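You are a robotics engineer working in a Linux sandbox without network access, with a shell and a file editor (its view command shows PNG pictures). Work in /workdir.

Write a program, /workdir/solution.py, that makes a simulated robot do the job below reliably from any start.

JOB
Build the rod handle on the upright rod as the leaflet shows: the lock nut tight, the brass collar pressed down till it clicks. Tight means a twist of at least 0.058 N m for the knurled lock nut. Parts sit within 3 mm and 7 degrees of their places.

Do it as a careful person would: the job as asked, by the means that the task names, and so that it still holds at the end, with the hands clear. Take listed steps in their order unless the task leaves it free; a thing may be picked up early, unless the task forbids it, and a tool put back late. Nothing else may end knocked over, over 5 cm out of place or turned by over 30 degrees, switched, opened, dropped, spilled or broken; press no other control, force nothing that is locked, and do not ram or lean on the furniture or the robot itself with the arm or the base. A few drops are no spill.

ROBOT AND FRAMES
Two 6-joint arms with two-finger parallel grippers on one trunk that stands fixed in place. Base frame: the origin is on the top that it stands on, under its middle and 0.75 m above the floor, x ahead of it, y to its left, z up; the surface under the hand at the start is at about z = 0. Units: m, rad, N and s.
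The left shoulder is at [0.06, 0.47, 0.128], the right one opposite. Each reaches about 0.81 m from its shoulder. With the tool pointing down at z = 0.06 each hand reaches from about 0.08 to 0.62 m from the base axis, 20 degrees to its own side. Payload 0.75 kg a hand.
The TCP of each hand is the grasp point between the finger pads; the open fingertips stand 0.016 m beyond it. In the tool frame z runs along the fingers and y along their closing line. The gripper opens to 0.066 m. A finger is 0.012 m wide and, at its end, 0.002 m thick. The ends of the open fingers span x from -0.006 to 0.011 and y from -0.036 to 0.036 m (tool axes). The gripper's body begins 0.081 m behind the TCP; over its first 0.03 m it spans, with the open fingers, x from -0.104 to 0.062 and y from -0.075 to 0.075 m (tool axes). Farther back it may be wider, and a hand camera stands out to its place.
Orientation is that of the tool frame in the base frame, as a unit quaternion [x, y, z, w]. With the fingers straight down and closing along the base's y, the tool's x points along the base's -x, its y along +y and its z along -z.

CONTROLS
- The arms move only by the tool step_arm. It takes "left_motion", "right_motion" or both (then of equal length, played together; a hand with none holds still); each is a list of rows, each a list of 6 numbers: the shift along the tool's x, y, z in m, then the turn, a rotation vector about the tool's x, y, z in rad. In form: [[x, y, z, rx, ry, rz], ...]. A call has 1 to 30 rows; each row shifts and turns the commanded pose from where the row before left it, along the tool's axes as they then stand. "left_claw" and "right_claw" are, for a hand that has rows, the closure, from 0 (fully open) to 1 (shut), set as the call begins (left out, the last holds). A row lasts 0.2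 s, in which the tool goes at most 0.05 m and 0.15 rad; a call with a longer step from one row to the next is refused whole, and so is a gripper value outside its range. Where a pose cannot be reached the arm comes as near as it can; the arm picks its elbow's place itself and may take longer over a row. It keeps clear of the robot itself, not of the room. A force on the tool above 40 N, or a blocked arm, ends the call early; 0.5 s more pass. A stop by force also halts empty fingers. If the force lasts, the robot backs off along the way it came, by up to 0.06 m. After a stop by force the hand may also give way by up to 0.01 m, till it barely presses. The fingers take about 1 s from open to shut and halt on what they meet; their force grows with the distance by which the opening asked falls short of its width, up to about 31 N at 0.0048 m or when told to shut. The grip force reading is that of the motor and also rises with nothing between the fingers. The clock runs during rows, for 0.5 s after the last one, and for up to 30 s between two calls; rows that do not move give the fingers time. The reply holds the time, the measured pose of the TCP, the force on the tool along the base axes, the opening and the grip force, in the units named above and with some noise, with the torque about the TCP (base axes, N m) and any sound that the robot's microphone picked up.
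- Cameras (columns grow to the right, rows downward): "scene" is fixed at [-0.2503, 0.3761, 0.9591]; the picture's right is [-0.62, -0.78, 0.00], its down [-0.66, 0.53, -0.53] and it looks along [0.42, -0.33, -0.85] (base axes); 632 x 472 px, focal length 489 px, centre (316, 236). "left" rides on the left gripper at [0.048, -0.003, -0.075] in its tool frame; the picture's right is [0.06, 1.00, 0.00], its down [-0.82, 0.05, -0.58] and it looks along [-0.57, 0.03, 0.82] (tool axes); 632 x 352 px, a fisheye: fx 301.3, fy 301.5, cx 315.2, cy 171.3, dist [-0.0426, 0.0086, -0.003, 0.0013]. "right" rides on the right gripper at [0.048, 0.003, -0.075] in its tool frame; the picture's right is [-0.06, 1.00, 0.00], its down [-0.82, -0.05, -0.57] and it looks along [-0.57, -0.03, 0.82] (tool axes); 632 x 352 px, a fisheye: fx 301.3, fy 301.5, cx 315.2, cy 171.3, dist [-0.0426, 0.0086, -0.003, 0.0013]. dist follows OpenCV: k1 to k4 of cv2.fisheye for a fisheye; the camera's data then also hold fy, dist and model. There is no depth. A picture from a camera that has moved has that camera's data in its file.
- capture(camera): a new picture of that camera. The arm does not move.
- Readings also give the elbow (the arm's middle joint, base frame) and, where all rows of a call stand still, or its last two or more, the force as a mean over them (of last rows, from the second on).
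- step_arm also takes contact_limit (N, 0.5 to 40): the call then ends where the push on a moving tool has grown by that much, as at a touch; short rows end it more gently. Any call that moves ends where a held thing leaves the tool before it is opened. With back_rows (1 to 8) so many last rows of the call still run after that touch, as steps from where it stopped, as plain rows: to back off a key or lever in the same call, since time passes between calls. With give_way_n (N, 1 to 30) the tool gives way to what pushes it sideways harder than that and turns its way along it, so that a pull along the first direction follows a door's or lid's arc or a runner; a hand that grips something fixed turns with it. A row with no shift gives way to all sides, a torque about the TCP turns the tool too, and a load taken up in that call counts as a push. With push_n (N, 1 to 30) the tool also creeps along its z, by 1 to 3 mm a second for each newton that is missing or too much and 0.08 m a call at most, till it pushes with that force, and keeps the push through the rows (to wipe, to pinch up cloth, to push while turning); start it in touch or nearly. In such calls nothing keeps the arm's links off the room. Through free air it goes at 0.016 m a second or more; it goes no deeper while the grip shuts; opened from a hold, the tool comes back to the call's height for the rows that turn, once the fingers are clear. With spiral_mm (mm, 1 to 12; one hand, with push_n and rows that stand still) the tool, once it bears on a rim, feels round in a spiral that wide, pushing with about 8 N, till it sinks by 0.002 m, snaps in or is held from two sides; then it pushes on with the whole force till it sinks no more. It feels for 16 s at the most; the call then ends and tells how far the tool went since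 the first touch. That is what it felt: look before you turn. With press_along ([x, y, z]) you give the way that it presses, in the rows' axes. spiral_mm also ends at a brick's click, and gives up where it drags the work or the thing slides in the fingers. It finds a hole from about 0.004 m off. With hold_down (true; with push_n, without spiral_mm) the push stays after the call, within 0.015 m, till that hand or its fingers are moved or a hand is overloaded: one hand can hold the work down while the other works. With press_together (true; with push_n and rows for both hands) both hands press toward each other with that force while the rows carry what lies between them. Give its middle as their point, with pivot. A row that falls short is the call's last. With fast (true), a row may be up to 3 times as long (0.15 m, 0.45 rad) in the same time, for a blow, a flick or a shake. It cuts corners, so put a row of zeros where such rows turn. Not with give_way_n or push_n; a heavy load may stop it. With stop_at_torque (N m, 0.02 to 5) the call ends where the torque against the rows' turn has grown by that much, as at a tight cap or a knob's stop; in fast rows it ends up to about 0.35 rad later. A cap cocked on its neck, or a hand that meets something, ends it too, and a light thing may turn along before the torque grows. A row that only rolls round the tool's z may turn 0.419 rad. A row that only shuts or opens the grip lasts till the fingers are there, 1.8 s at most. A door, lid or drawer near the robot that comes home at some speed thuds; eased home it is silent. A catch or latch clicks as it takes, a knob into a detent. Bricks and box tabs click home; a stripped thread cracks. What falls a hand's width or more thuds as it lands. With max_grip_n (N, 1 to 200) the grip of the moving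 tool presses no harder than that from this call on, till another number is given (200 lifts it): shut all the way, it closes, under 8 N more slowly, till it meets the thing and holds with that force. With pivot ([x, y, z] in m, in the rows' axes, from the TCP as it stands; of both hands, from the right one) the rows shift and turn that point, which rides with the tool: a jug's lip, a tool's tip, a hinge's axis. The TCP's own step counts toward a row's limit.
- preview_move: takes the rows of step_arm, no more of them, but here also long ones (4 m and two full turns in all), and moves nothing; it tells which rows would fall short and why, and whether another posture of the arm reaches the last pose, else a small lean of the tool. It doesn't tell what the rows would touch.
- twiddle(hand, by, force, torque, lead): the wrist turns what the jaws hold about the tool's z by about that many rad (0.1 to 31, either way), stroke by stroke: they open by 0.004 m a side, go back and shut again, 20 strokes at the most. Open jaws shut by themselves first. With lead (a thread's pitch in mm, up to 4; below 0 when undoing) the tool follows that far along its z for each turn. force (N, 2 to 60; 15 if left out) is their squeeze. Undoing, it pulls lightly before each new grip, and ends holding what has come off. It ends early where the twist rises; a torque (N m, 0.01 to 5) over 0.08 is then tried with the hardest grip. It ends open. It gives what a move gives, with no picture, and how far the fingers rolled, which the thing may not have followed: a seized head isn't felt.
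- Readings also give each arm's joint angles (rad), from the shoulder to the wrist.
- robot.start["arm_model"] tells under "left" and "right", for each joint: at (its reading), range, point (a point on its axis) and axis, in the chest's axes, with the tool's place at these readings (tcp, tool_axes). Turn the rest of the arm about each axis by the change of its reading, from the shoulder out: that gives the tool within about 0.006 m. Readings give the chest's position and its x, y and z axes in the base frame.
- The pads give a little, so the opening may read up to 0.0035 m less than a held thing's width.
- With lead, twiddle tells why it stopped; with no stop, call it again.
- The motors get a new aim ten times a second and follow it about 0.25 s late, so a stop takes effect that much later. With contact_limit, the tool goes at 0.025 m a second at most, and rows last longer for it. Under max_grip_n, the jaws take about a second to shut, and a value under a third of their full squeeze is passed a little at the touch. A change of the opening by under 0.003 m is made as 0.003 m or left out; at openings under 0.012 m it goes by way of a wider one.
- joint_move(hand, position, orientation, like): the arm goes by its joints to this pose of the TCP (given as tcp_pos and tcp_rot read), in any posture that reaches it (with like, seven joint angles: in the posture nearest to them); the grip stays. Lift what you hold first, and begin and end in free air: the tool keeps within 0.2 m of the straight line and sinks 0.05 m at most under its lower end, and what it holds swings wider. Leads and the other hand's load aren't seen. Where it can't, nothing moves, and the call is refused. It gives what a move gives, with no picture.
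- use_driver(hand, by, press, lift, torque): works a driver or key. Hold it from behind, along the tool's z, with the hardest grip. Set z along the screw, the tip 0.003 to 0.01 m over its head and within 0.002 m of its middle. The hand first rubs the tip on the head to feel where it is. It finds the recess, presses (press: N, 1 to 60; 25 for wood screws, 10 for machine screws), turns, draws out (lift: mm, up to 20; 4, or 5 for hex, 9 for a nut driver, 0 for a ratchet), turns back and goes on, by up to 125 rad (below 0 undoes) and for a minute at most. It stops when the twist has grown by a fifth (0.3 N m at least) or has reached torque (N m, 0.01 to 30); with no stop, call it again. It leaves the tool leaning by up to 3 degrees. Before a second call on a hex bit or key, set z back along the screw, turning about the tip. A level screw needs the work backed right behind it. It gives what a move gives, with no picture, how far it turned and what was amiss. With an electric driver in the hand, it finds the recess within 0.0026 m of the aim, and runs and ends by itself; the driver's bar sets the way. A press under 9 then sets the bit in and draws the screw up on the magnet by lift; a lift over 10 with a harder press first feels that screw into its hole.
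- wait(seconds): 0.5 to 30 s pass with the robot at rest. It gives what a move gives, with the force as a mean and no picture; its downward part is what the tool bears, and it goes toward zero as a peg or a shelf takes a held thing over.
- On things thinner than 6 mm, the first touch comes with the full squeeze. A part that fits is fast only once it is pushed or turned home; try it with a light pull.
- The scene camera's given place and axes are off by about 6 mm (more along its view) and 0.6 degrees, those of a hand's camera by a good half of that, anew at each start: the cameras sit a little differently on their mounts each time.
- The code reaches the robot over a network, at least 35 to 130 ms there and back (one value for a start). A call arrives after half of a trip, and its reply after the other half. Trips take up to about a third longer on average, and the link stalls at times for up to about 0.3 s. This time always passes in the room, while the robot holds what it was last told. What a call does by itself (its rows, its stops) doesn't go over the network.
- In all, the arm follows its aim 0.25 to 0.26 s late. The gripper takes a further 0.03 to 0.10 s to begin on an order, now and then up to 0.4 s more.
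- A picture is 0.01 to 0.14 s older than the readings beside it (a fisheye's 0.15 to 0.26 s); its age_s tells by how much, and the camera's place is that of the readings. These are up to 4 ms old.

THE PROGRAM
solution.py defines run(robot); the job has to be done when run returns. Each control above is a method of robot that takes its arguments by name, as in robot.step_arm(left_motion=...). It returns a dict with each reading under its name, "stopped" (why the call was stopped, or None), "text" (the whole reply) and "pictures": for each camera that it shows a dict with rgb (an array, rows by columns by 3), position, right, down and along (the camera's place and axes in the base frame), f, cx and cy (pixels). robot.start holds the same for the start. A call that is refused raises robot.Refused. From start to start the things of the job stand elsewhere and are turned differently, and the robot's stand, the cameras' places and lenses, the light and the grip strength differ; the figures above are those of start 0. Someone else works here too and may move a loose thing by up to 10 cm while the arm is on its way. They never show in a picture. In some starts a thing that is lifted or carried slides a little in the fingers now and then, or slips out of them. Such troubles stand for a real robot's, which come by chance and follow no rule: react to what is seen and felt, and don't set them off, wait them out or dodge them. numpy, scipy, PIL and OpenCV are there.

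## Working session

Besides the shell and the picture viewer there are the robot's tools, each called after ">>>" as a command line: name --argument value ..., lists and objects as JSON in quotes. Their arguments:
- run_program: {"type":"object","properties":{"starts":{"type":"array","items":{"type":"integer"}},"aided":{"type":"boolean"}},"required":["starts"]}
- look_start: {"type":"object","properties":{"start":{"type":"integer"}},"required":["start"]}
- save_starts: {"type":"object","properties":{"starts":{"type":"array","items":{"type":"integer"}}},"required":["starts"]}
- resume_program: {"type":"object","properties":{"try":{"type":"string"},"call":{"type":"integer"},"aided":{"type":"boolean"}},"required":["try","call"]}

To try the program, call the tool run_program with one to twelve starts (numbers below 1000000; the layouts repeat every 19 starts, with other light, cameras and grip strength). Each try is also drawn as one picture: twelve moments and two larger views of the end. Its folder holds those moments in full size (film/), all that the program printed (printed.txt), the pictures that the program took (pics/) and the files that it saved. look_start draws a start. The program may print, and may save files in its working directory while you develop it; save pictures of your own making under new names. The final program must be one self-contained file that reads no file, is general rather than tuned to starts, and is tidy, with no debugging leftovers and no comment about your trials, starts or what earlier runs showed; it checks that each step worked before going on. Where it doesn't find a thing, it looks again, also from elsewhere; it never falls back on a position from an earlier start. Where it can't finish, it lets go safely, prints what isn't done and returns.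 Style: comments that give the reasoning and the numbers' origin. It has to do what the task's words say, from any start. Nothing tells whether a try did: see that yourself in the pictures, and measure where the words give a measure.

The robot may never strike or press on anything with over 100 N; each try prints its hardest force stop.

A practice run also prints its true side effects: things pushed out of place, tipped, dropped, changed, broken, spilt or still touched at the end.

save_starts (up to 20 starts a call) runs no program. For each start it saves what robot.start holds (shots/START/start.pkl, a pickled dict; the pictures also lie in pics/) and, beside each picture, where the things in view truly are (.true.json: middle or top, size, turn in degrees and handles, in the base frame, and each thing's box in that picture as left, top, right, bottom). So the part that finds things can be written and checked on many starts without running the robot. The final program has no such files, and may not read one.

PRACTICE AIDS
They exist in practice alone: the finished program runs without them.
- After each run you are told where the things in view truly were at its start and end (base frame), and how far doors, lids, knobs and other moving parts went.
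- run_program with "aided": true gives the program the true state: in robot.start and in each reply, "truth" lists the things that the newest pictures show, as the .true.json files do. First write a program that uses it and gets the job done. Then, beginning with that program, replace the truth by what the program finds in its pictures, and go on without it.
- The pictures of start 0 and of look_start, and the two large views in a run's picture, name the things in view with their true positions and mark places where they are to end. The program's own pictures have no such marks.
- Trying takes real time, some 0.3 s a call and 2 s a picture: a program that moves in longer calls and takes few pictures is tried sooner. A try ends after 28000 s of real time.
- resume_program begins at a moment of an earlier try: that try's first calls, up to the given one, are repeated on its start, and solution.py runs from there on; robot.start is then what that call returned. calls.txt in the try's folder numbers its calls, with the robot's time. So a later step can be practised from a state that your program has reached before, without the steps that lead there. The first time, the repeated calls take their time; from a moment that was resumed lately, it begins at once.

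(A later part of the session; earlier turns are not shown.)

View /workdir/v/a.png

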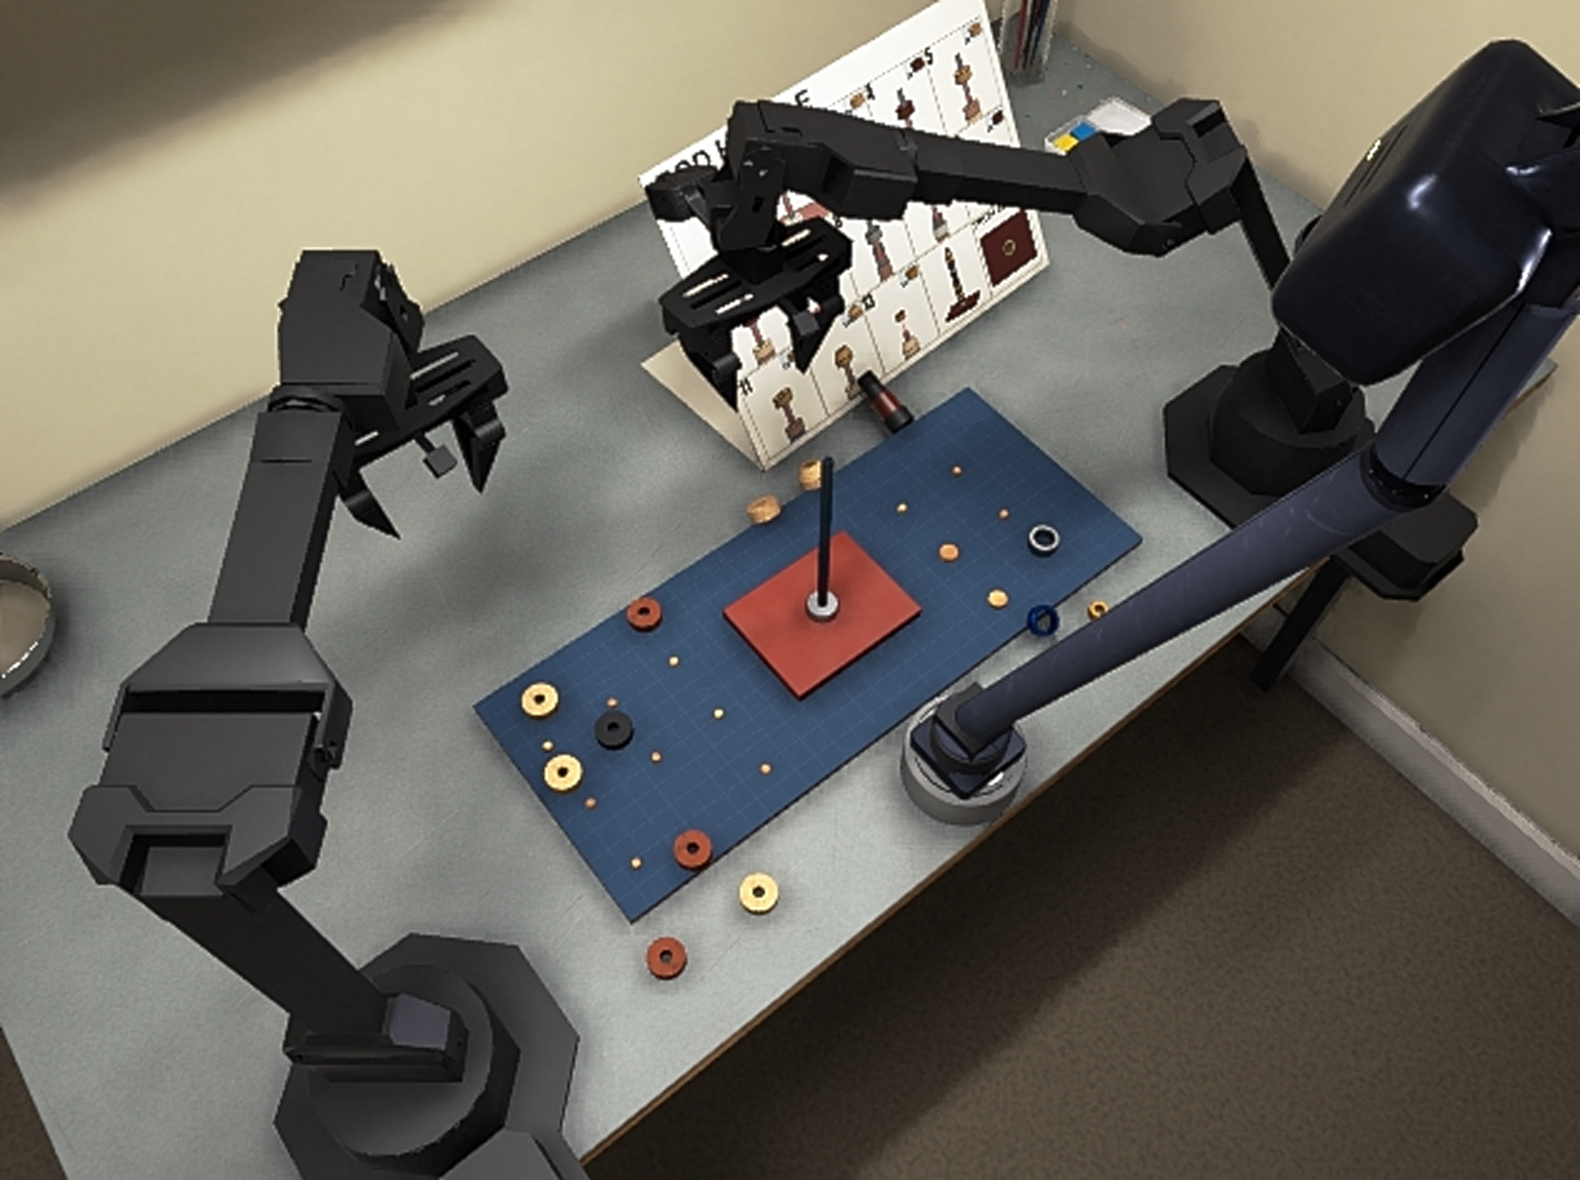

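View /workdir/v/b.png

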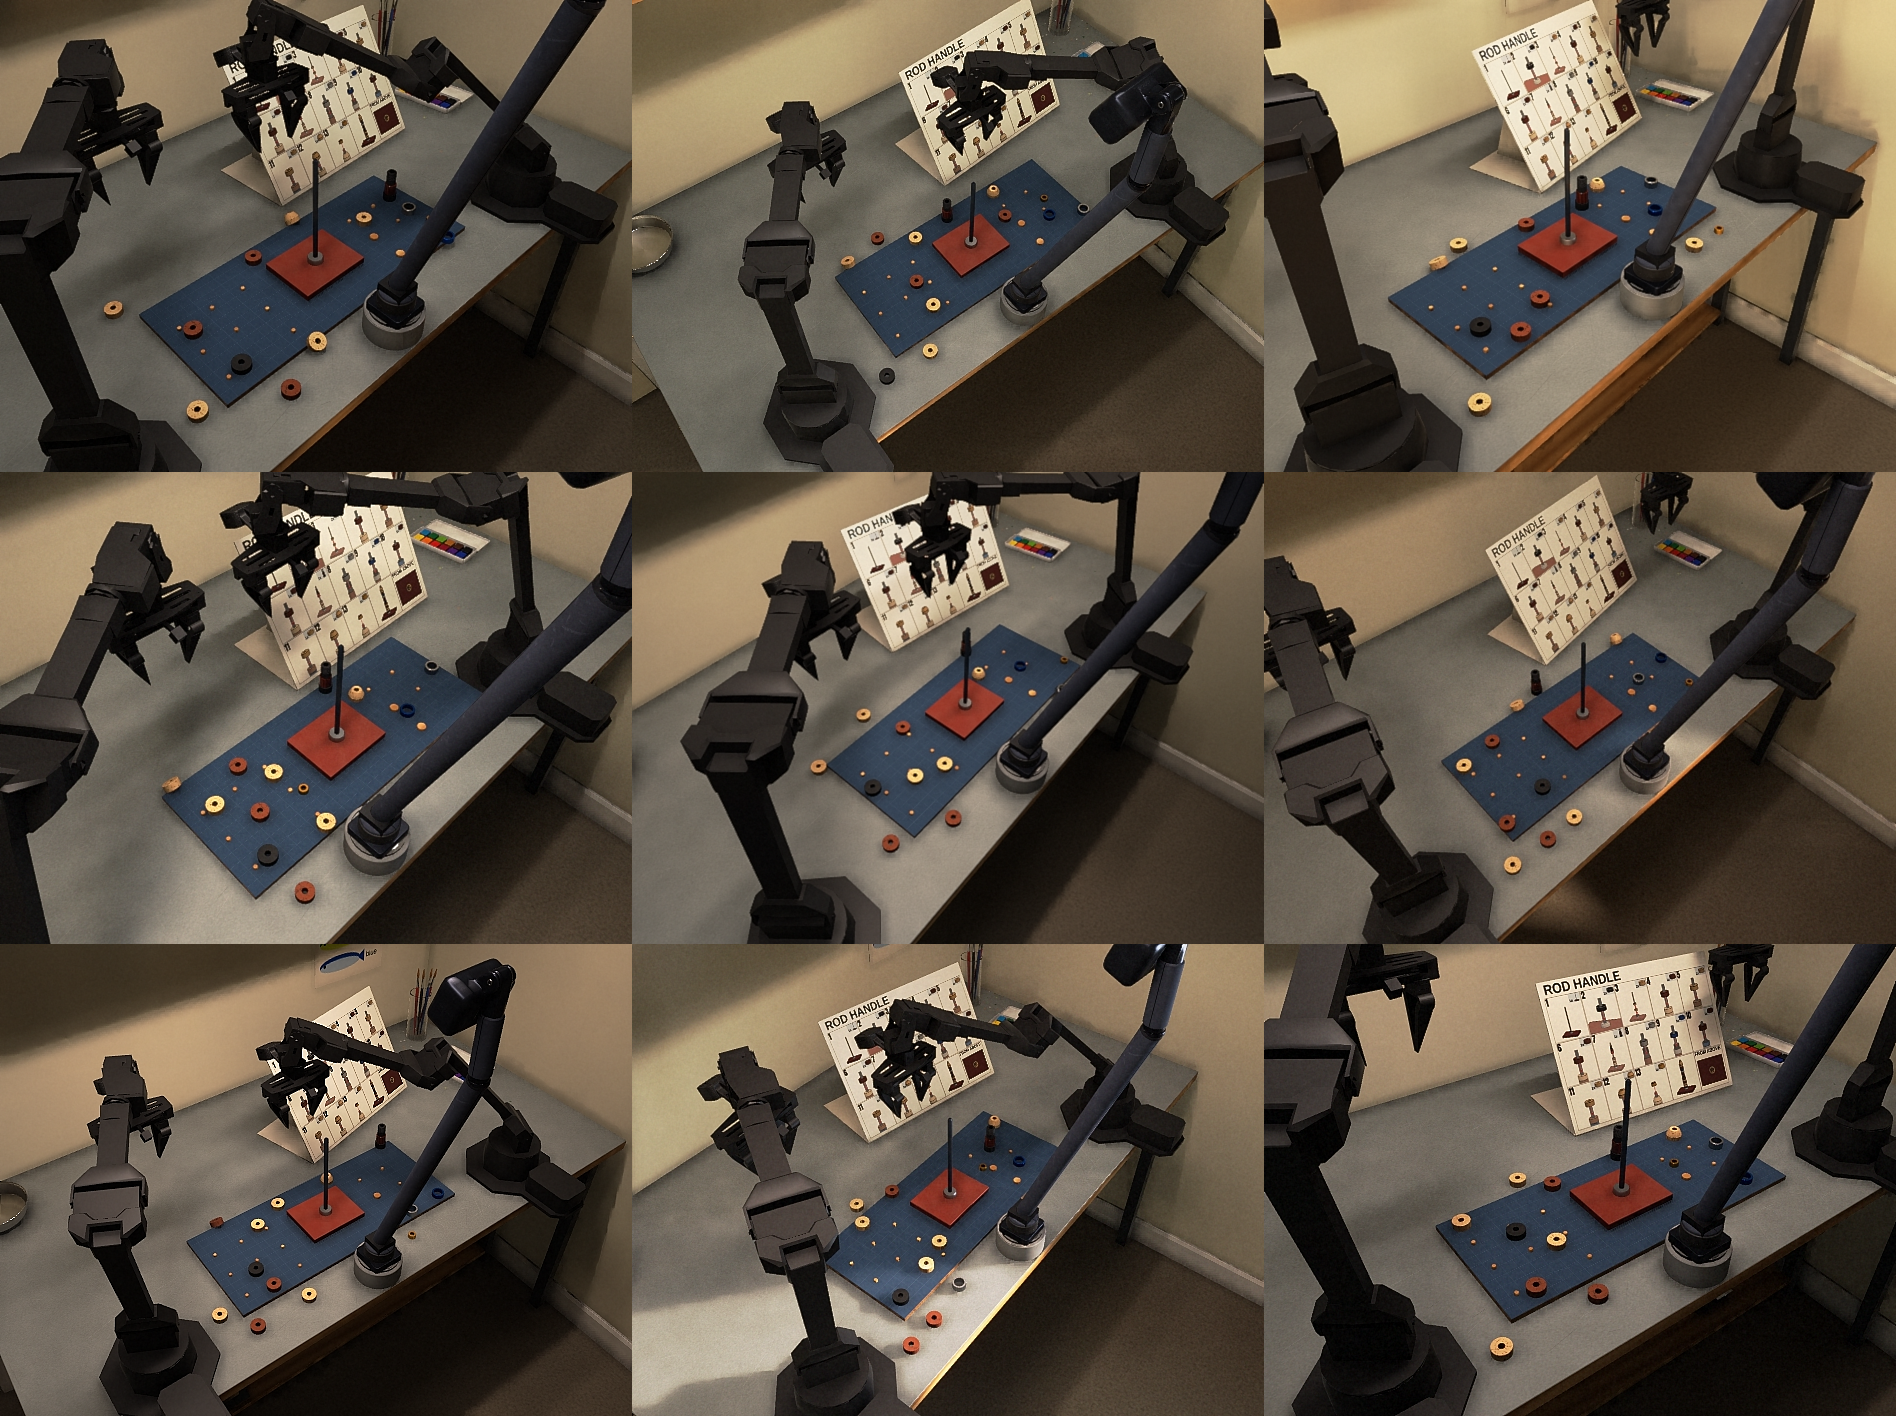

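View /workdir/v/c.png

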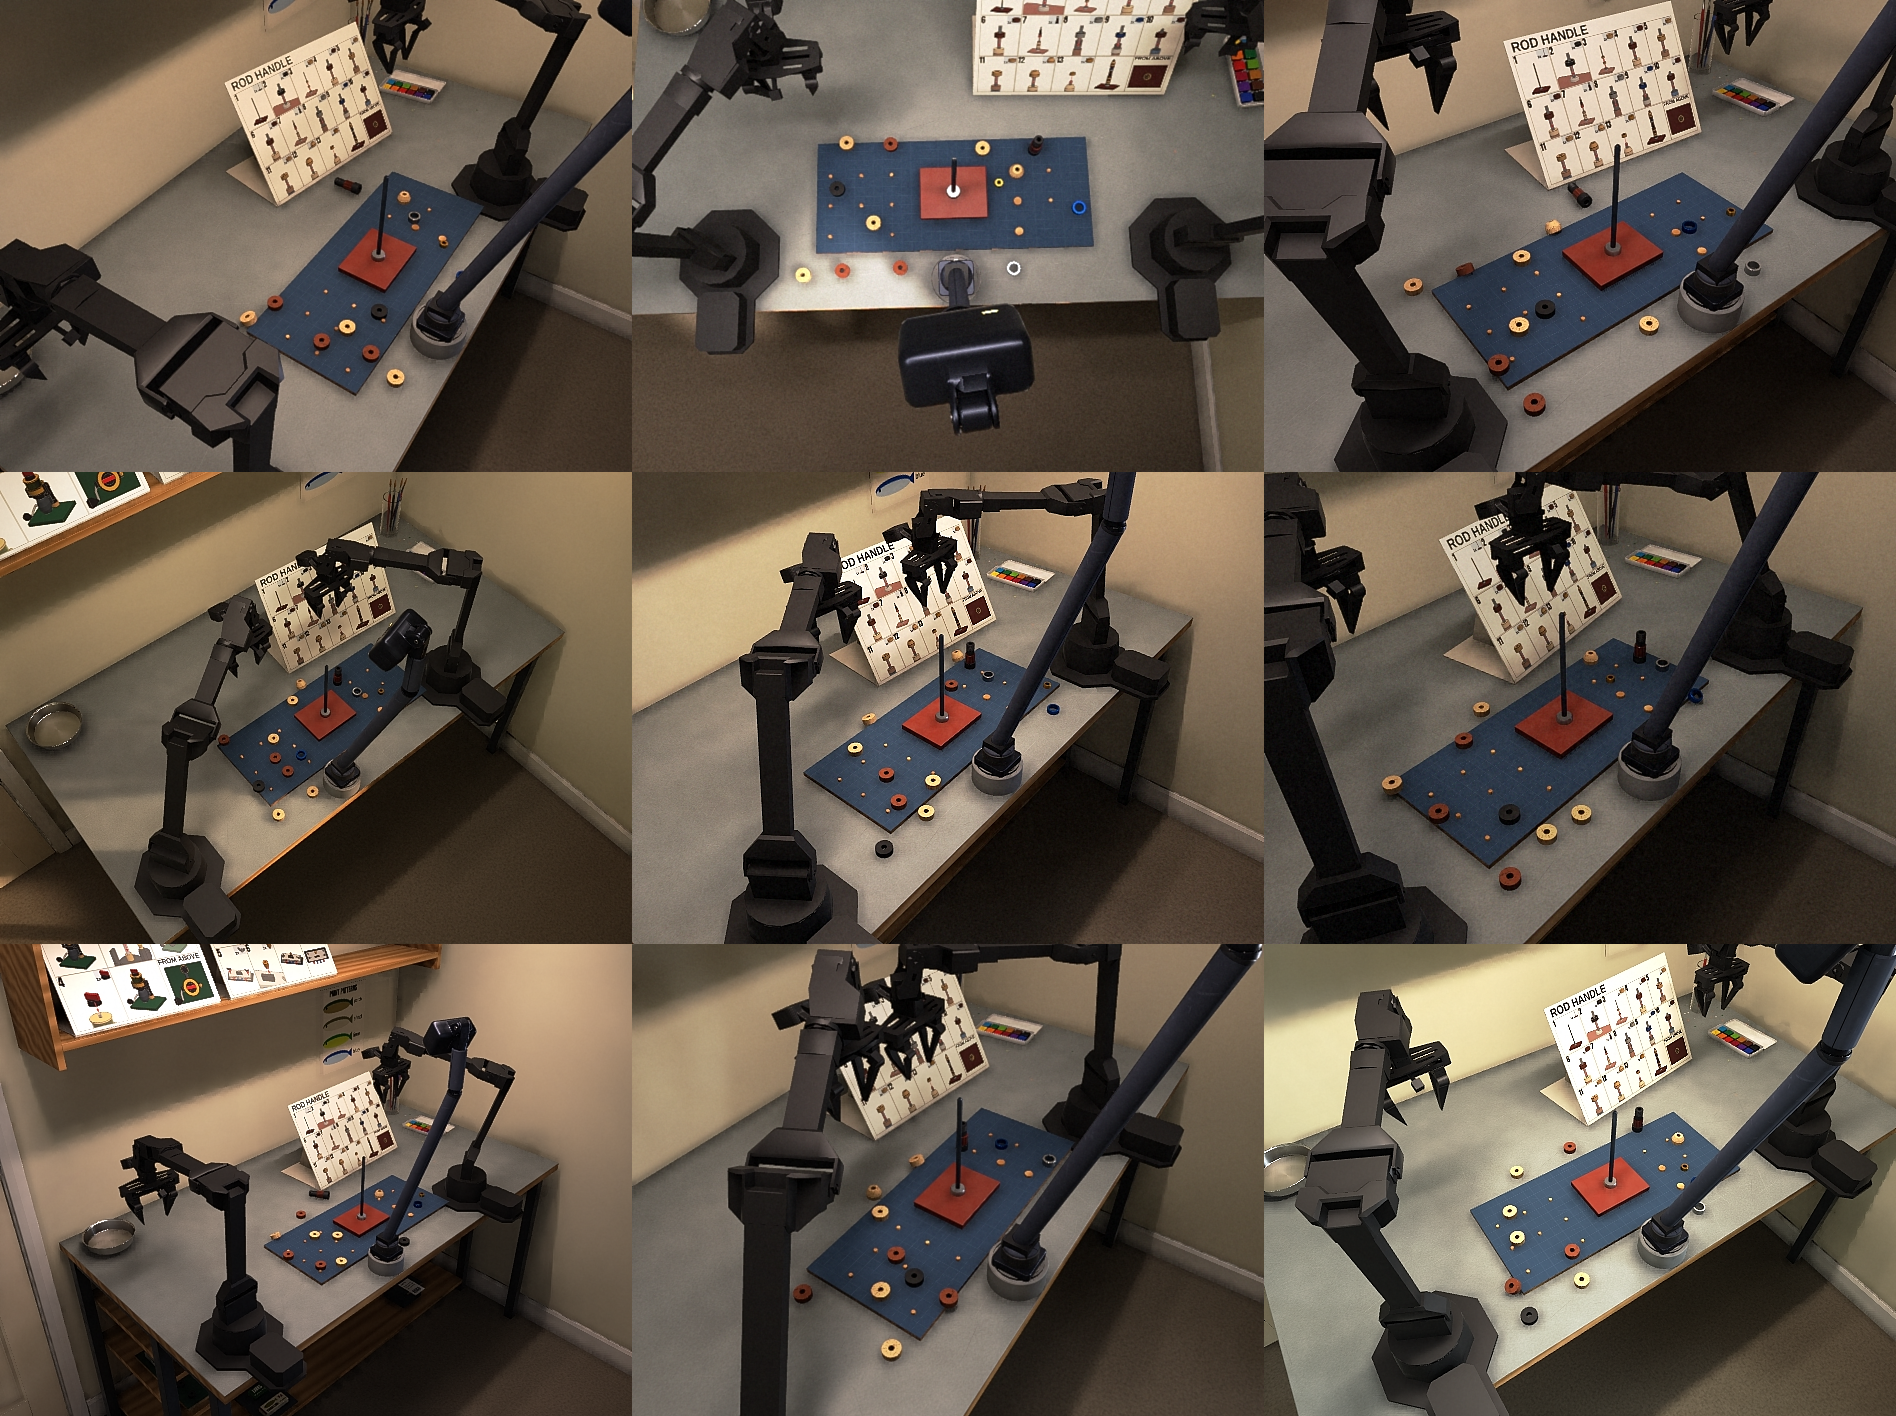

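```bash
cd /workdir && python3 - <<'E'
import json,pickle
for s in range(19):
    d=pickle.load(open(f'shots/{s}/start.pkl','rb'))
    p=d['pictures']['scene']
    print(s,d['left_tcp_pos'],d['left_tcp_rot'],d['right_tcp_pos'],d['right_tcp_rot'],d['chest position'],p['position'],p['f'],p['rgb'].shape,d['pictures']['left']['f'],d['pictures']['left']['cx'],d['pictures']['left']['rgb'].shape, p.get('dist'))
E
cat > solution.py <<'E'
import numpy as np, cv2, pickle
from scipy.spatial.transform import Rotation as Rot

def frame(z, x):
    z=np.array(z,float); z/=np.linalg.norm(z)
    x=np.array(x,float); x-=z*(x@z); x/=np.linalg.norm(x)
    return np.c_[x,np.cross(z,x),z]

def run(robot):
    st=robot.start
    print(st.get('truth'))
    r=robot.joint_move(hand='right',position=[0.29,-0.1,0.36],orientation=[0,1,0,0])
    print(r['text'])
    k=0
    for pos,z in [([0.27,-0.26,0.25],[1,0,-0.1]),([0.33,-0.16,0.19],[1,0,-0.1]),([0.33,-0.26,0.19],[1,0,-0.1]),([0.33,-0.36,0.19],[1,0,-0.1]),
                  ([0.33,-0.36,0.12],[1,0,-0.3]),([0.33,-0.26,0.12],[1,0,-0.3]),([0.33,-0.18,0.12],[1,0,-0.3])]:
        R=frame(z,[0,0,1])
        try:
            r=robot.joint_move(hand='right',position=pos,orientation=list(Rot.from_matrix(R).as_quat()))
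            print(r['text'])
            c=robot.capture(camera='right')
            print(c['text'])
        except robot.Refused as e:
            print('refused',pos,e)
E
```

```text
0 [0.3408, 0.2432, 0.2329] [0.0, 1.0, 0.003, -0.003] [0.2895, -0.0186, 0.2303] [-0.001, 1.0, -0.006, -0.002] [0.0002, -0.0001, 0.1279] [-0.2503  0.3761  0.9591] 488.8 (472, 632, 3) 301.3 315.2 (352, 632, 3) None
1 [0.3389, 0.2451, 0.2324] [0.001, 1.0, 0.003, -0.004] [0.2899, -0.0005, 0.229] [-0.001, 1.0, -0.007, -0.003] [0.0001, 0.0, 0.1278] [-0.3804  0.5327  0.7533] 600.6 (472, 632, 3) 301.3 315.2 (352, 632, 3) None
2 [0.366, 0.2536, 0.2325] [0.0, 1.0, 0.003, -0.004] [0.2802, -0.0745, 0.2308] [-0.001, 1.0, -0.007, -0.004] [0.0, 0.0, 0.1279] [-0.4512  0.5385  1.233 ] 648.4 (472, 632, 3) 301.3 315.2 (352, 632, 3) None
3 [0.3679, 0.3856, 0.2682] [0.0, 1.0, 0.002, -0.004] [0.3959, -0.4693, 0.2044] [0.001, 1.0, 0.0, -0.005] [-0.0001, -0.0, 0.128] [-0.43    0.6341  0.6697] 625.9 (472, 632, 3) 301.3 315.2 (352, 632, 3) None
4 [0.3377, 0.1066, 0.2316] [0.0, 1.0, 0.005, -0.004] [0.3338, -0.118, 0.2316] [-0.001, 1.0, -0.005, -0.003] [-0.0001, -0.0002, 0.1281] [-0.2509  0.38    0.811 ] 566.9 (472, 632, 3) 301.3 315.2 (352, 632, 3) None
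5 [0.3124, 0.1676, 0.2324] [0.0, 1.0, 0.004, -0.004] [0.3265, -0.1369, 0.2317] [-0.001, 1.0, -0.005, -0.004] [-0.0001, 0.0001, 0.128] [-0.2387  0.5096  0.8099] 487.2 (472, 632, 3) 301.3 315.2 (352, 632, 3) None
6 [0.3702, 0.4027, 0.2835] [0.001, 1.0, 0.002, -0.004] [0.3956, -0.4704, 0.2045] [-0.002, 1.0, -0.001, -0.005] [-0.0001, 0.0001, 0.1281] [-0.3173  0.485   0.8917] 504.7 (472, 632, 3) 301.3 315.2 (352, 632, 3) None
7 [0.3255, 0.3367, 0.262] [0.0, 1.0, 0.003, -0.004] [0.29, -0.0054, 0.2308] [-0.001, 1.0, -0.007, -0.003] [0.0001, -0.0001, 0.1279] [-0.6238  0.6083  1.0795] 648.4 (472, 632, 3) 301.3 315.2 (352, 632, 3) None
8 [0.3336, 0.3124, 0.279] [0.0, 1.0, 0.002, -0.004] [0.2898, -0.0008, 0.2294] [-0.001, 1.0, -0.006, -0.004] [-0.0, 0.0001, 0.1279] [-0.4104  0.7683  1.0528] 648.4 (472, 632, 3) 301.3 315.2 (352, 632, 3) None
9 [0.2732, 0.3175, 0.3434] [0.0, 1.0, 0.003, -0.004] [0.3957, -0.4706, 0.2042] [-0.001, 1.0, -0.001, -0.006] [-0.0001, -0.0, 0.1279] [-0.4536  0.554   0.6824] 620.4 (472, 632, 3) 301.3 315.2 (352, 632, 3) None
10 [0.3953, 0.471, 0.2044] [0.0, 1.0, 0.0, -0.005] [0.2837, -0.3086, 0.3498] [-0.001, 1.0, -0.002, -0.003] [-0.0001, 0.0002, 0.1279] [-0.1693  0.6642  0.9028] 579.7 (472, 632, 3) 301.3 315.2 (352, 632, 3) None
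11 [0.3124, 0.2778, 0.26] [0.001, 1.0, 0.004, -0.003] [0.3959, -0.4701, 0.2048] [-0.002, 1.0, -0.001, -0.004] [-0.0001, 0.0, 0.1279] [-0.0995  0.0092  1.1217] 534.6 (472, 632, 3) 301.3 315.2 (352, 632, 3) None
12 [0.2586, 0.3293, 0.3557] [0.0, 1.0, 0.002, -0.003] [0.3954, -0.4693, 0.2045] [0.001, 1.0, 0.001, -0.006] [0.0, -0.0001, 0.128] [-0.3894  0.5533  0.699 ] 584.1 (472, 632, 3) 301.3 315.2 (352, 632, 3) None
13 [0.2828, 0.0667, 0.2778] [0.0, 1.0, 0.006, -0.002] [0.3403, -0.2436, 0.2332] [-0.002, 1.0, -0.003, -0.004] [-0.0001, -0.0002, 0.128] [-0.5918  0.6023  1.5236] 648.4 (472, 632, 3) 301.3 315.2 (352, 632, 3) None
14 [0.341, 0.0965, 0.2314] [0.001, 1.0, 0.006, -0.004] [0.3106, -0.1707, 0.2329] [0.0, 1.0, -0.004, -0.004] [0.0001, 0.0001, 0.1281] [-0.5122  0.776   0.9259] 648.4 (472, 632, 3) 301.3 315.2 (352, 632, 3) None
15 [0.3737, 0.2821, 0.2567] [0.0, 1.0, 0.003, -0.004] [0.2858, -0.0495, 0.2305] [-0.001, 1.0, -0.006, -0.003] [-0.0, 0.0, 0.128] [-0.3809  0.5888  0.6978] 599.2 (472, 632, 3) 301.3 315.2 (352, 632, 3) None
16 [0.3956, 0.4697, 0.2048] [0.0, 1.0, 0.001, -0.004] [0.3015, -0.3573, 0.317] [-0.002, 1.0, 0.0, -0.003] [0.0001, 0.0001, 0.1281] [-0.8982  1.1405  1.1321] 648.4 (472, 632, 3) 301.3 315.2 (352, 632, 3) None
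17 [0.2875, 0.042, 0.2745] [0.0, 1.0, 0.006, -0.003] [0.315, -0.1615, 0.2323] [0.0, 1.0, -0.004, -0.004] [0.0001, -0.0001, 0.1281] [-0.2025  0.5221  0.723 ] 532.0 (472, 632, 3) 301.3 315.2 (352, 632, 3) None
18 [0.3478, 0.3154, 0.2792] [0.0, 1.0, 0.002, -0.005] [0.396, -0.4702, 0.2047] [0.002, 1.0, -0.001, -0.004] [0.0, 0.0001, 0.1281] [-0.3619  0.4398  0.851 ] 486.9 (472, 632, 3) 301.3 315.2 (352, 632, 3) None
```

>>> look_start --start 11

```text
time: 0.0
left_tcp_pos: [0.3124, 0.2778, 0.26]
left_tcp_rot: [0.001, 1.0, 0.004, -0.003]
left_ft_force: [0.6, 0.1, 0.0]
left_ft_torque: [-0.05, 0.01, -0.02]
left_opening: 0.0661
left_gripper_force: 0.1
left_joint angles: [0.649, -0.129, 0.0, 1.611, 0.0, 1.67, 0.648]
left_elbow: [0.0761, 0.4579, 0.433]
right_tcp_pos: [0.3959, -0.4701, 0.2048]
right_tcp_rot: [-0.002, 1.0, -0.001, -0.004]
right_ft_force: [0.4, 0.5, -0.4]
right_ft_torque: [0.0, -0.04, 0.02]
right_opening: 0.0661
right_gripper_force: 0.1
right_joint angles: [0.002, -0.068, 0.0, 1.728, -0.002, 1.491, -0.003]
right_elbow: [0.0991, -0.47, 0.4311]
chest position: [-0.0001, 0.0, 0.1279]
chest axes: [[1.0, 0.0, 0.0], [0.0, 1.0, 0.0], [0.0, 0.0, 1.0]]
pictures: runs/002_start11/pics/000_scene.png, runs/002_start11/pics/000_right.png, runs/002_start11/pics/000_left.png
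```

View /workdir/runs/002_start11/pics/000_scene.png

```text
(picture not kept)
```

```bash
cd /workdir && cat > solution.py <<'E'
import numpy as np, cv2, pickle
from scipy.spatial.transform import Rotation as Rot

def frame(z, x):
    z=np.array(z,float); z/=np.linalg.norm(z)
    x=np.array(x,float); x-=z*(x@z); x/=np.linalg.norm(x)
    return np.c_[x,np.cross(z,x),z]

def run(robot):
    st=robot.start
    print(st.get('truth'))
    k=0
    for pos,z in [([0.36,-0.36,0.3],[1,0,-0.5]),([0.36,-0.26,0.26],[1,0,-0.1]),([0.44,-0.13,0.24],[1,0,-0.1]),([0.44,-0.22,0.24],[1,0,-0.1]),([0.44,-0.30,0.24],[1,0,-0.1]),([0.44,-0.39,0.24],[1,0,-0.1]),
                  ([0.41,-0.39,0.17],[1,0,-0.2]),([0.41,-0.30,0.17],[1,0,-0.2]),([0.41,-0.22,0.17],[1,0,-0.2]),([0.41,-0.13,0.17],[1,0,-0.2]),
                  ([0.38,-0.13,0.11],[1,0,-0.5]),([0.38,-0.22,0.11],[1,0,-0.5]),([0.38,-0.30,0.11],[1,0,-0.5]),([0.38,-0.39,0.11],[1,0,-0.5])]:
        R=frame(z,[0,0,1])
        try:
            r=robot.joint_move(hand='right',position=pos,orientation=list(Rot.from_matrix(R).as_quat()))
            print(pos,z,r['text'])
            c=robot.capture(camera='right')
            print(c['text'], c.keys())
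        except robot.Refused as e:
            print('refused',pos,e)
E
```

```text
(no output)
```

>>> run_program --starts '[11]' --aided true

```text
start 11: the program ran to its end; ended at 19 s after 28 calls; force stops 0; side effects: none; picture: runs/003_start11/film.png
truly, at the start (base frame, m): rubber butt ring middle [0.199, 0.245, 0.016], turned -173.0 degrees; pale cork ring middle [0.123, 0.168, 0.016], turned 163.0 degrees; pale cork ring middle [0.299, 0.225, 0.016], turned -135.0 degrees; dark cork ring middle [0.029, 0.115, 0.006], turned -170.0 degrees; pale cork ring middle [0.279, -0.065, 0.016], turned 159.0 degrees; dark cork ring middle [0.026, 0.235, 0.006], turned -108.0 degrees; reel seat middle [0.275, -0.176, 0.043], turned -172.0 degrees; sliding hood middle [0.021, -0.12, 0.007], turned 2.0 degrees; dark cork ring middle [0.294, 0.131, 0.016], turned 44.0 degrees; pale cork ring middle [0.019, 0.316, 0.006], turned 76.0 degrees; cork nose cone middle [0.227, -0.135, 0.02], turned -173.0 degrees; knurled lock nut middle [0.144, -0.262, 0.016], turned -113.0 degrees; brass collar middle [0.203, -0.097, 0.015], turned -165.0 degrees; leaflet middle [0.499, -0.263, 0.133], turned -92.0 degrees; paint box middle [0.449, -0.69, 0.008], turned -175.0 degrees; art brush middle [0.644, -0.682, 0.126], turned 108.0 degrees
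truly, at the end (base frame, m): rubber butt ring middle [0.199, 0.245, 0.016], turned -173.0 degrees; pale cork ring middle [0.123, 0.168, 0.016], turned 163.0 degrees; pale cork ring middle [0.299, 0.225, 0.016], turned -135.0 degrees; dark cork ring middle [0.029, 0.115, 0.006], turned -170.0 degrees; pale cork ring middle [0.279, -0.065, 0.016], turned 159.0 degrees; dark cork ring middle [0.026, 0.235, 0.006], turned -108.0 degrees; reel seat middle [0.275, -0.176, 0.043], turned -172.0 degrees; sliding hood middle [0.021, -0.12, 0.007], turned 2.0 degrees; dark cork ring middle [0.294, 0.131, 0.016], turned 44.0 degrees; pale cork ring middle [0.019, 0.316, 0.006], turned 76.0 degrees; cork nose cone middle [0.227, -0.135, 0.02], turned -173.0 degrees; knurled lock nut middle [0.144, -0.262, 0.016], turned -113.0 degrees; brass collar middle [0.203, -0.097, 0.015], turned -165.0 degrees; leaflet middle [0.499, -0.263, 0.133], turned -92.0 degrees; paint box middle [0.449, -0.69, 0.008], turned -175.0 degrees; rod stand middle [0.183, 0.0, 0.125], turned -90.0 degrees
opped', 'text', 'taken', 'truth', 'pictures'])
[0.38, -0.22, 0.11] [1, 0, -0.5] time: 16.1
left_tcp_pos: [0.3127, 0.2779, 0.2607]
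left_tcp_rot: [0.0, 1.0, 0.004, -0.004]
left_ft_force: [-0.8, 0.5, -1.7]
left_ft_torque: [-0.02, -0.07, -0.03]
left_opening: 0.0661
left_gripper_force: 0.1
left_joint angles: [0.649, -0.127, 0.0, 1.607, 0.0, 1.674, 0.648]
left_elbow: [0.077, 0.457, 0.433]
right_tcp_pos: [0.3793, -0.2197, 0.0983]
right_tcp_rot: [0.854, 0.005, 0.52, 0.011]
right_ft_force: [3.5, 9.6, -5.7]
right_ft_torque: [-0.1, -0.16, -0.24]
right_opening: 0.0661
right_gripper_force: 0.1
right_joint angles: [1.061, 0.124, 0.0, 2.314, -1.604, 0.899, -0.843]
right_elbow: [0.1071, -0.386, 0.418]
chest position: [-0.0001, 0.0, 0.1279]
chest axes: [[1.0, 0.0, 0.0], [0.0, 1.0, 0.0], [0.0, 0.0, 1.0]]
taken dict_keys(['stopped', 'text', 'taken', 'truth', 'pictures'])
[0.38, -0.3, 0.11] [1, 0, -0.5] time: 17.2
left_tcp_pos: [0.3127, 0.2779, 0.2607]
left_tcp_rot: [0.0, 1.0, 0.004, -0.004]
left_ft_force: [-2.1, 0.4, -0.3]
left_ft_torque: [-0.01, -0.1, -0.01]
left_opening: 0.0661
left_gripper_force: 0.0
left_joint angles: [0.649, -0.127, 0.0, 1.607, 0.0, 1.674, 0.648]
left_elbow: [0.077, 0.457, 0.433]
right_tcp_pos: [0.3794, -0.2989, 0.1018]
right_tcp_rot: [0.854, 0.004, 0.52, 0.008]
right_ft_force: [4.9, 8.6, -7.3]
right_ft_torque: [-0.08, -0.17, -0.23]
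right_opening: 0.0661
right_gripper_force: 0.1
right_joint angles: [0.885, -0.061, 0.0, 2.548, -1.799, 0.794, -0.75]
right_elbow: [0.0861, -0.438, 0.431]
chest position: [-0.0001, 0.0, 0.1279]
chest axes: [[1.0, 0.0, 0.0], [0.0, 1.0, 0.0], [0.0, 0.0, 1.0]]
taken dict_keys(['stopped', 'text', 'taken', 'truth', 'pictures'])
[0.38, -0.39, 0.11] [1, 0, -0.5] time: 18.6
left_tcp_pos: [0.3127, 0.2779, 0.2607]
left_tcp_rot: [0.0, 1.0, 0.004, -0.004]
left_ft_force: [-1.6, 1.0, -0.6]
left_ft_torque: [-0.05, -0.1, 0.05]
left_opening: 0.0661
left_gripper_force: 0.1
left_joint angles: [0.649, -0.127, 0.0, 1.607, 0.0, 1.674, 0.648]
left_elbow: [0.077, 0.457, 0.433]
right_tcp_pos: [0.3795, -0.389, 0.1036]
right_tcp_rot: [0.856, 0.002, 0.517, 0.005]
right_ft_force: [8.0, 8.0, -6.2]
right_ft_torque: [-0.04, -0.19, -0.24]
right_opening: 0.0661
right_gripper_force: 0.0
right_joint angles: [0.518, -0.26, 0.0, 2.742, -2.197, 0.579, -0.607]
right_elbow: [0.0429, -0.4801, 0.433]
chest position: [-0.0001, 0.0, 0.1279]
chest axes: [[1.0, 0.0, 0.0], [0.0, 1.0, 0.0], [0.0, 0.0, 1.0]]
taken dict_keys(['stopped', 'text', 'taken', 'truth', 'pictures'])
```

```bash
cd /workdir && ls -R runs/003_start11 | head -70; cat runs/003_start11/calls.txt | head; python3 - <<'E'
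import cv2,glob,numpy as np
fs=sorted(glob.glob('runs/003_start11/pics/*right.png'))
print(fs)
ims=[cv2.imread(f) for f in fs[-14:]]
ims.append(ims[0]*0)
cv2.imwrite('v/a.png',np.vstack([np.hstack(ims[3*r:3*r+3]) for r in range(5)]))
E
```

```text
runs/003_start11:
calls.txt
film
film.png
pics
printed.txt
solution.py

runs/003_start11/film:
00_0s.png
01_0s.png
02_5s.png
03_5s.png
04_5s.png
05_11s.png
06_11s.png
07_17s.png
08_17s.png
09_17s.png
10_19s.png
11_19s.png

runs/003_start11/pics:
000_left.json
000_left.png
000_right.json
000_right.png
000_scene.json
000_scene.png
002_right.json
002_right.png
004_right.json
004_right.png
007_right.json
007_right.png
009_right.json
009_right.png
011_right.json
011_right.png
013_right.json
013_right.png
015_right.json
015_right.png
018_right.json
018_right.png
020_right.json
020_right.png
022_right.json
022_right.png
024_right.json
024_right.png
026_right.json
026_right.png
029_right.json
029_right.png
031_right.json
031_right.png
1 2.2 s joint_move
2 2.3 s capture
3 3.9 s joint_move
4 4.0 s capture
5 5.4 s joint_move
6 5.5 s capture
7 6.6 s joint_move
8 6.7 s capture
9 7.7 s joint_move
10 7.8 s capture
['runs/003_start11/pics/000_right.png', 'runs/003_start11/pics/002_right.png', 'runs/003_start11/pics/004_right.png', 'runs/003_start11/pics/007_right.png', 'runs/003_start11/pics/009_right.png', 'runs/003_start11/pics/011_right.png', 'runs/003_start11/pics/013_right.png', 'runs/003_start11/pics/015_right.png', 'runs/003_start11/pics/018_right.png', 'runs/003_start11/pics/020_right.png', 'runs/003_start11/pics/022_right.png', 'runs/003_start11/pics/024_right.png', 'runs/003_start11/pics/026_right.png', 'runs/003_start11/pics/029_right.png', 'runs/003_start11/pics/031_right.png']
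```

View /workdir/v/a.png

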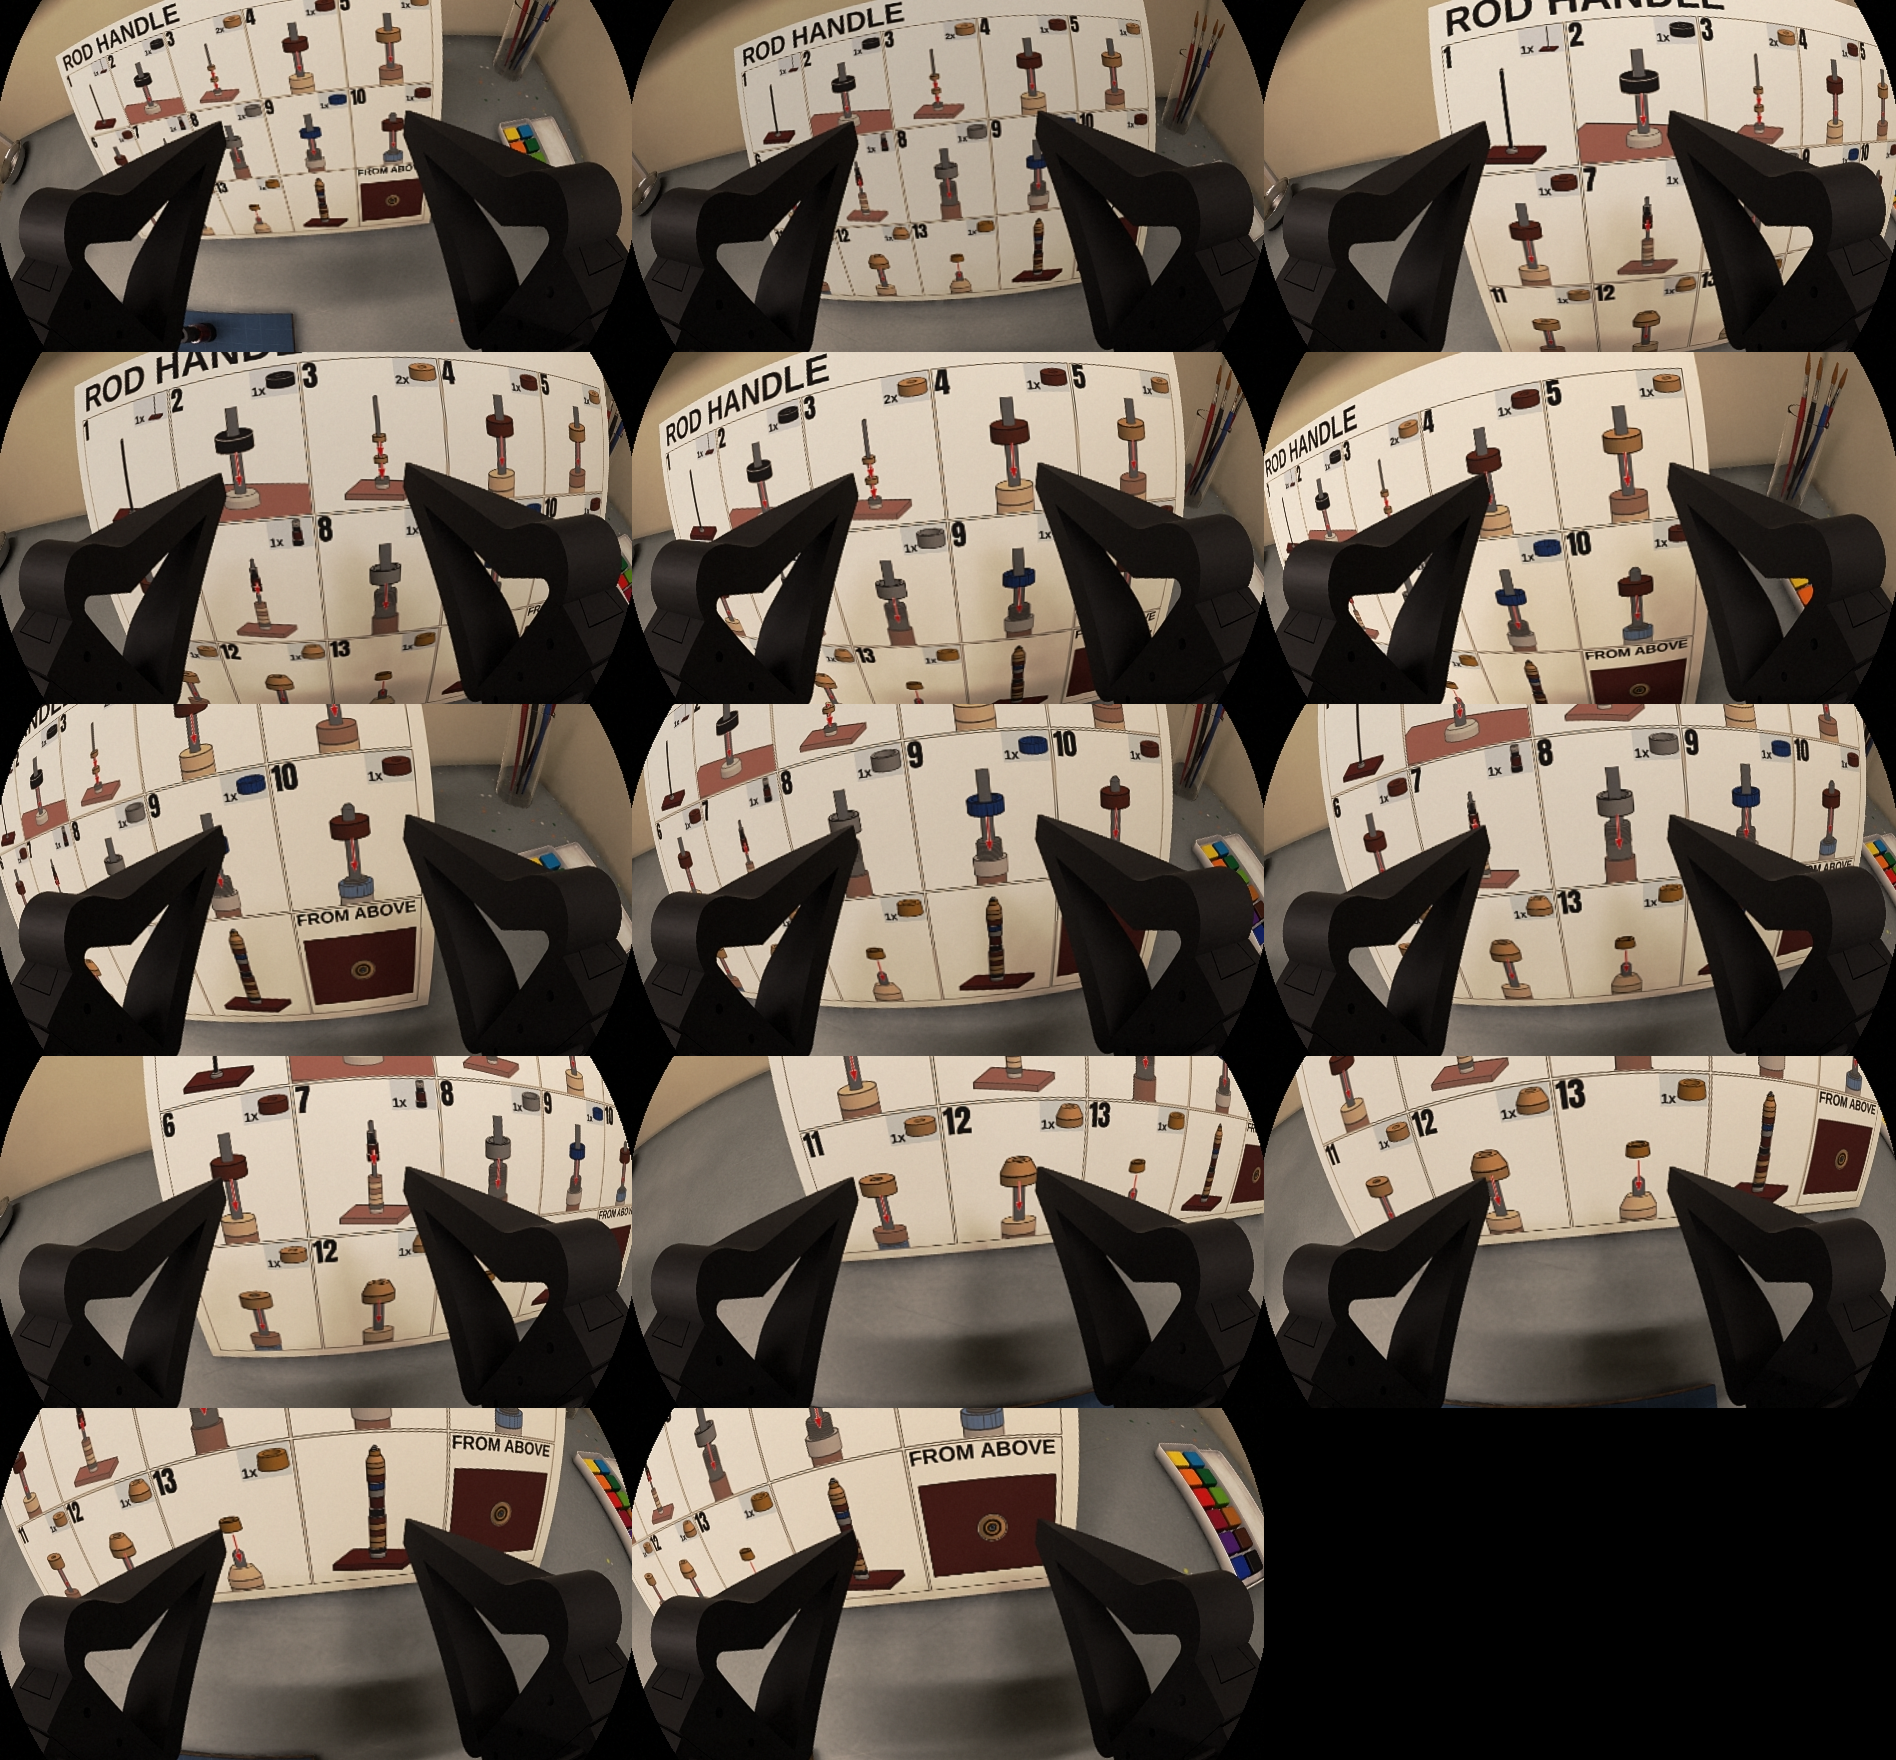

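View /workdir/runs/003_start11/film.png

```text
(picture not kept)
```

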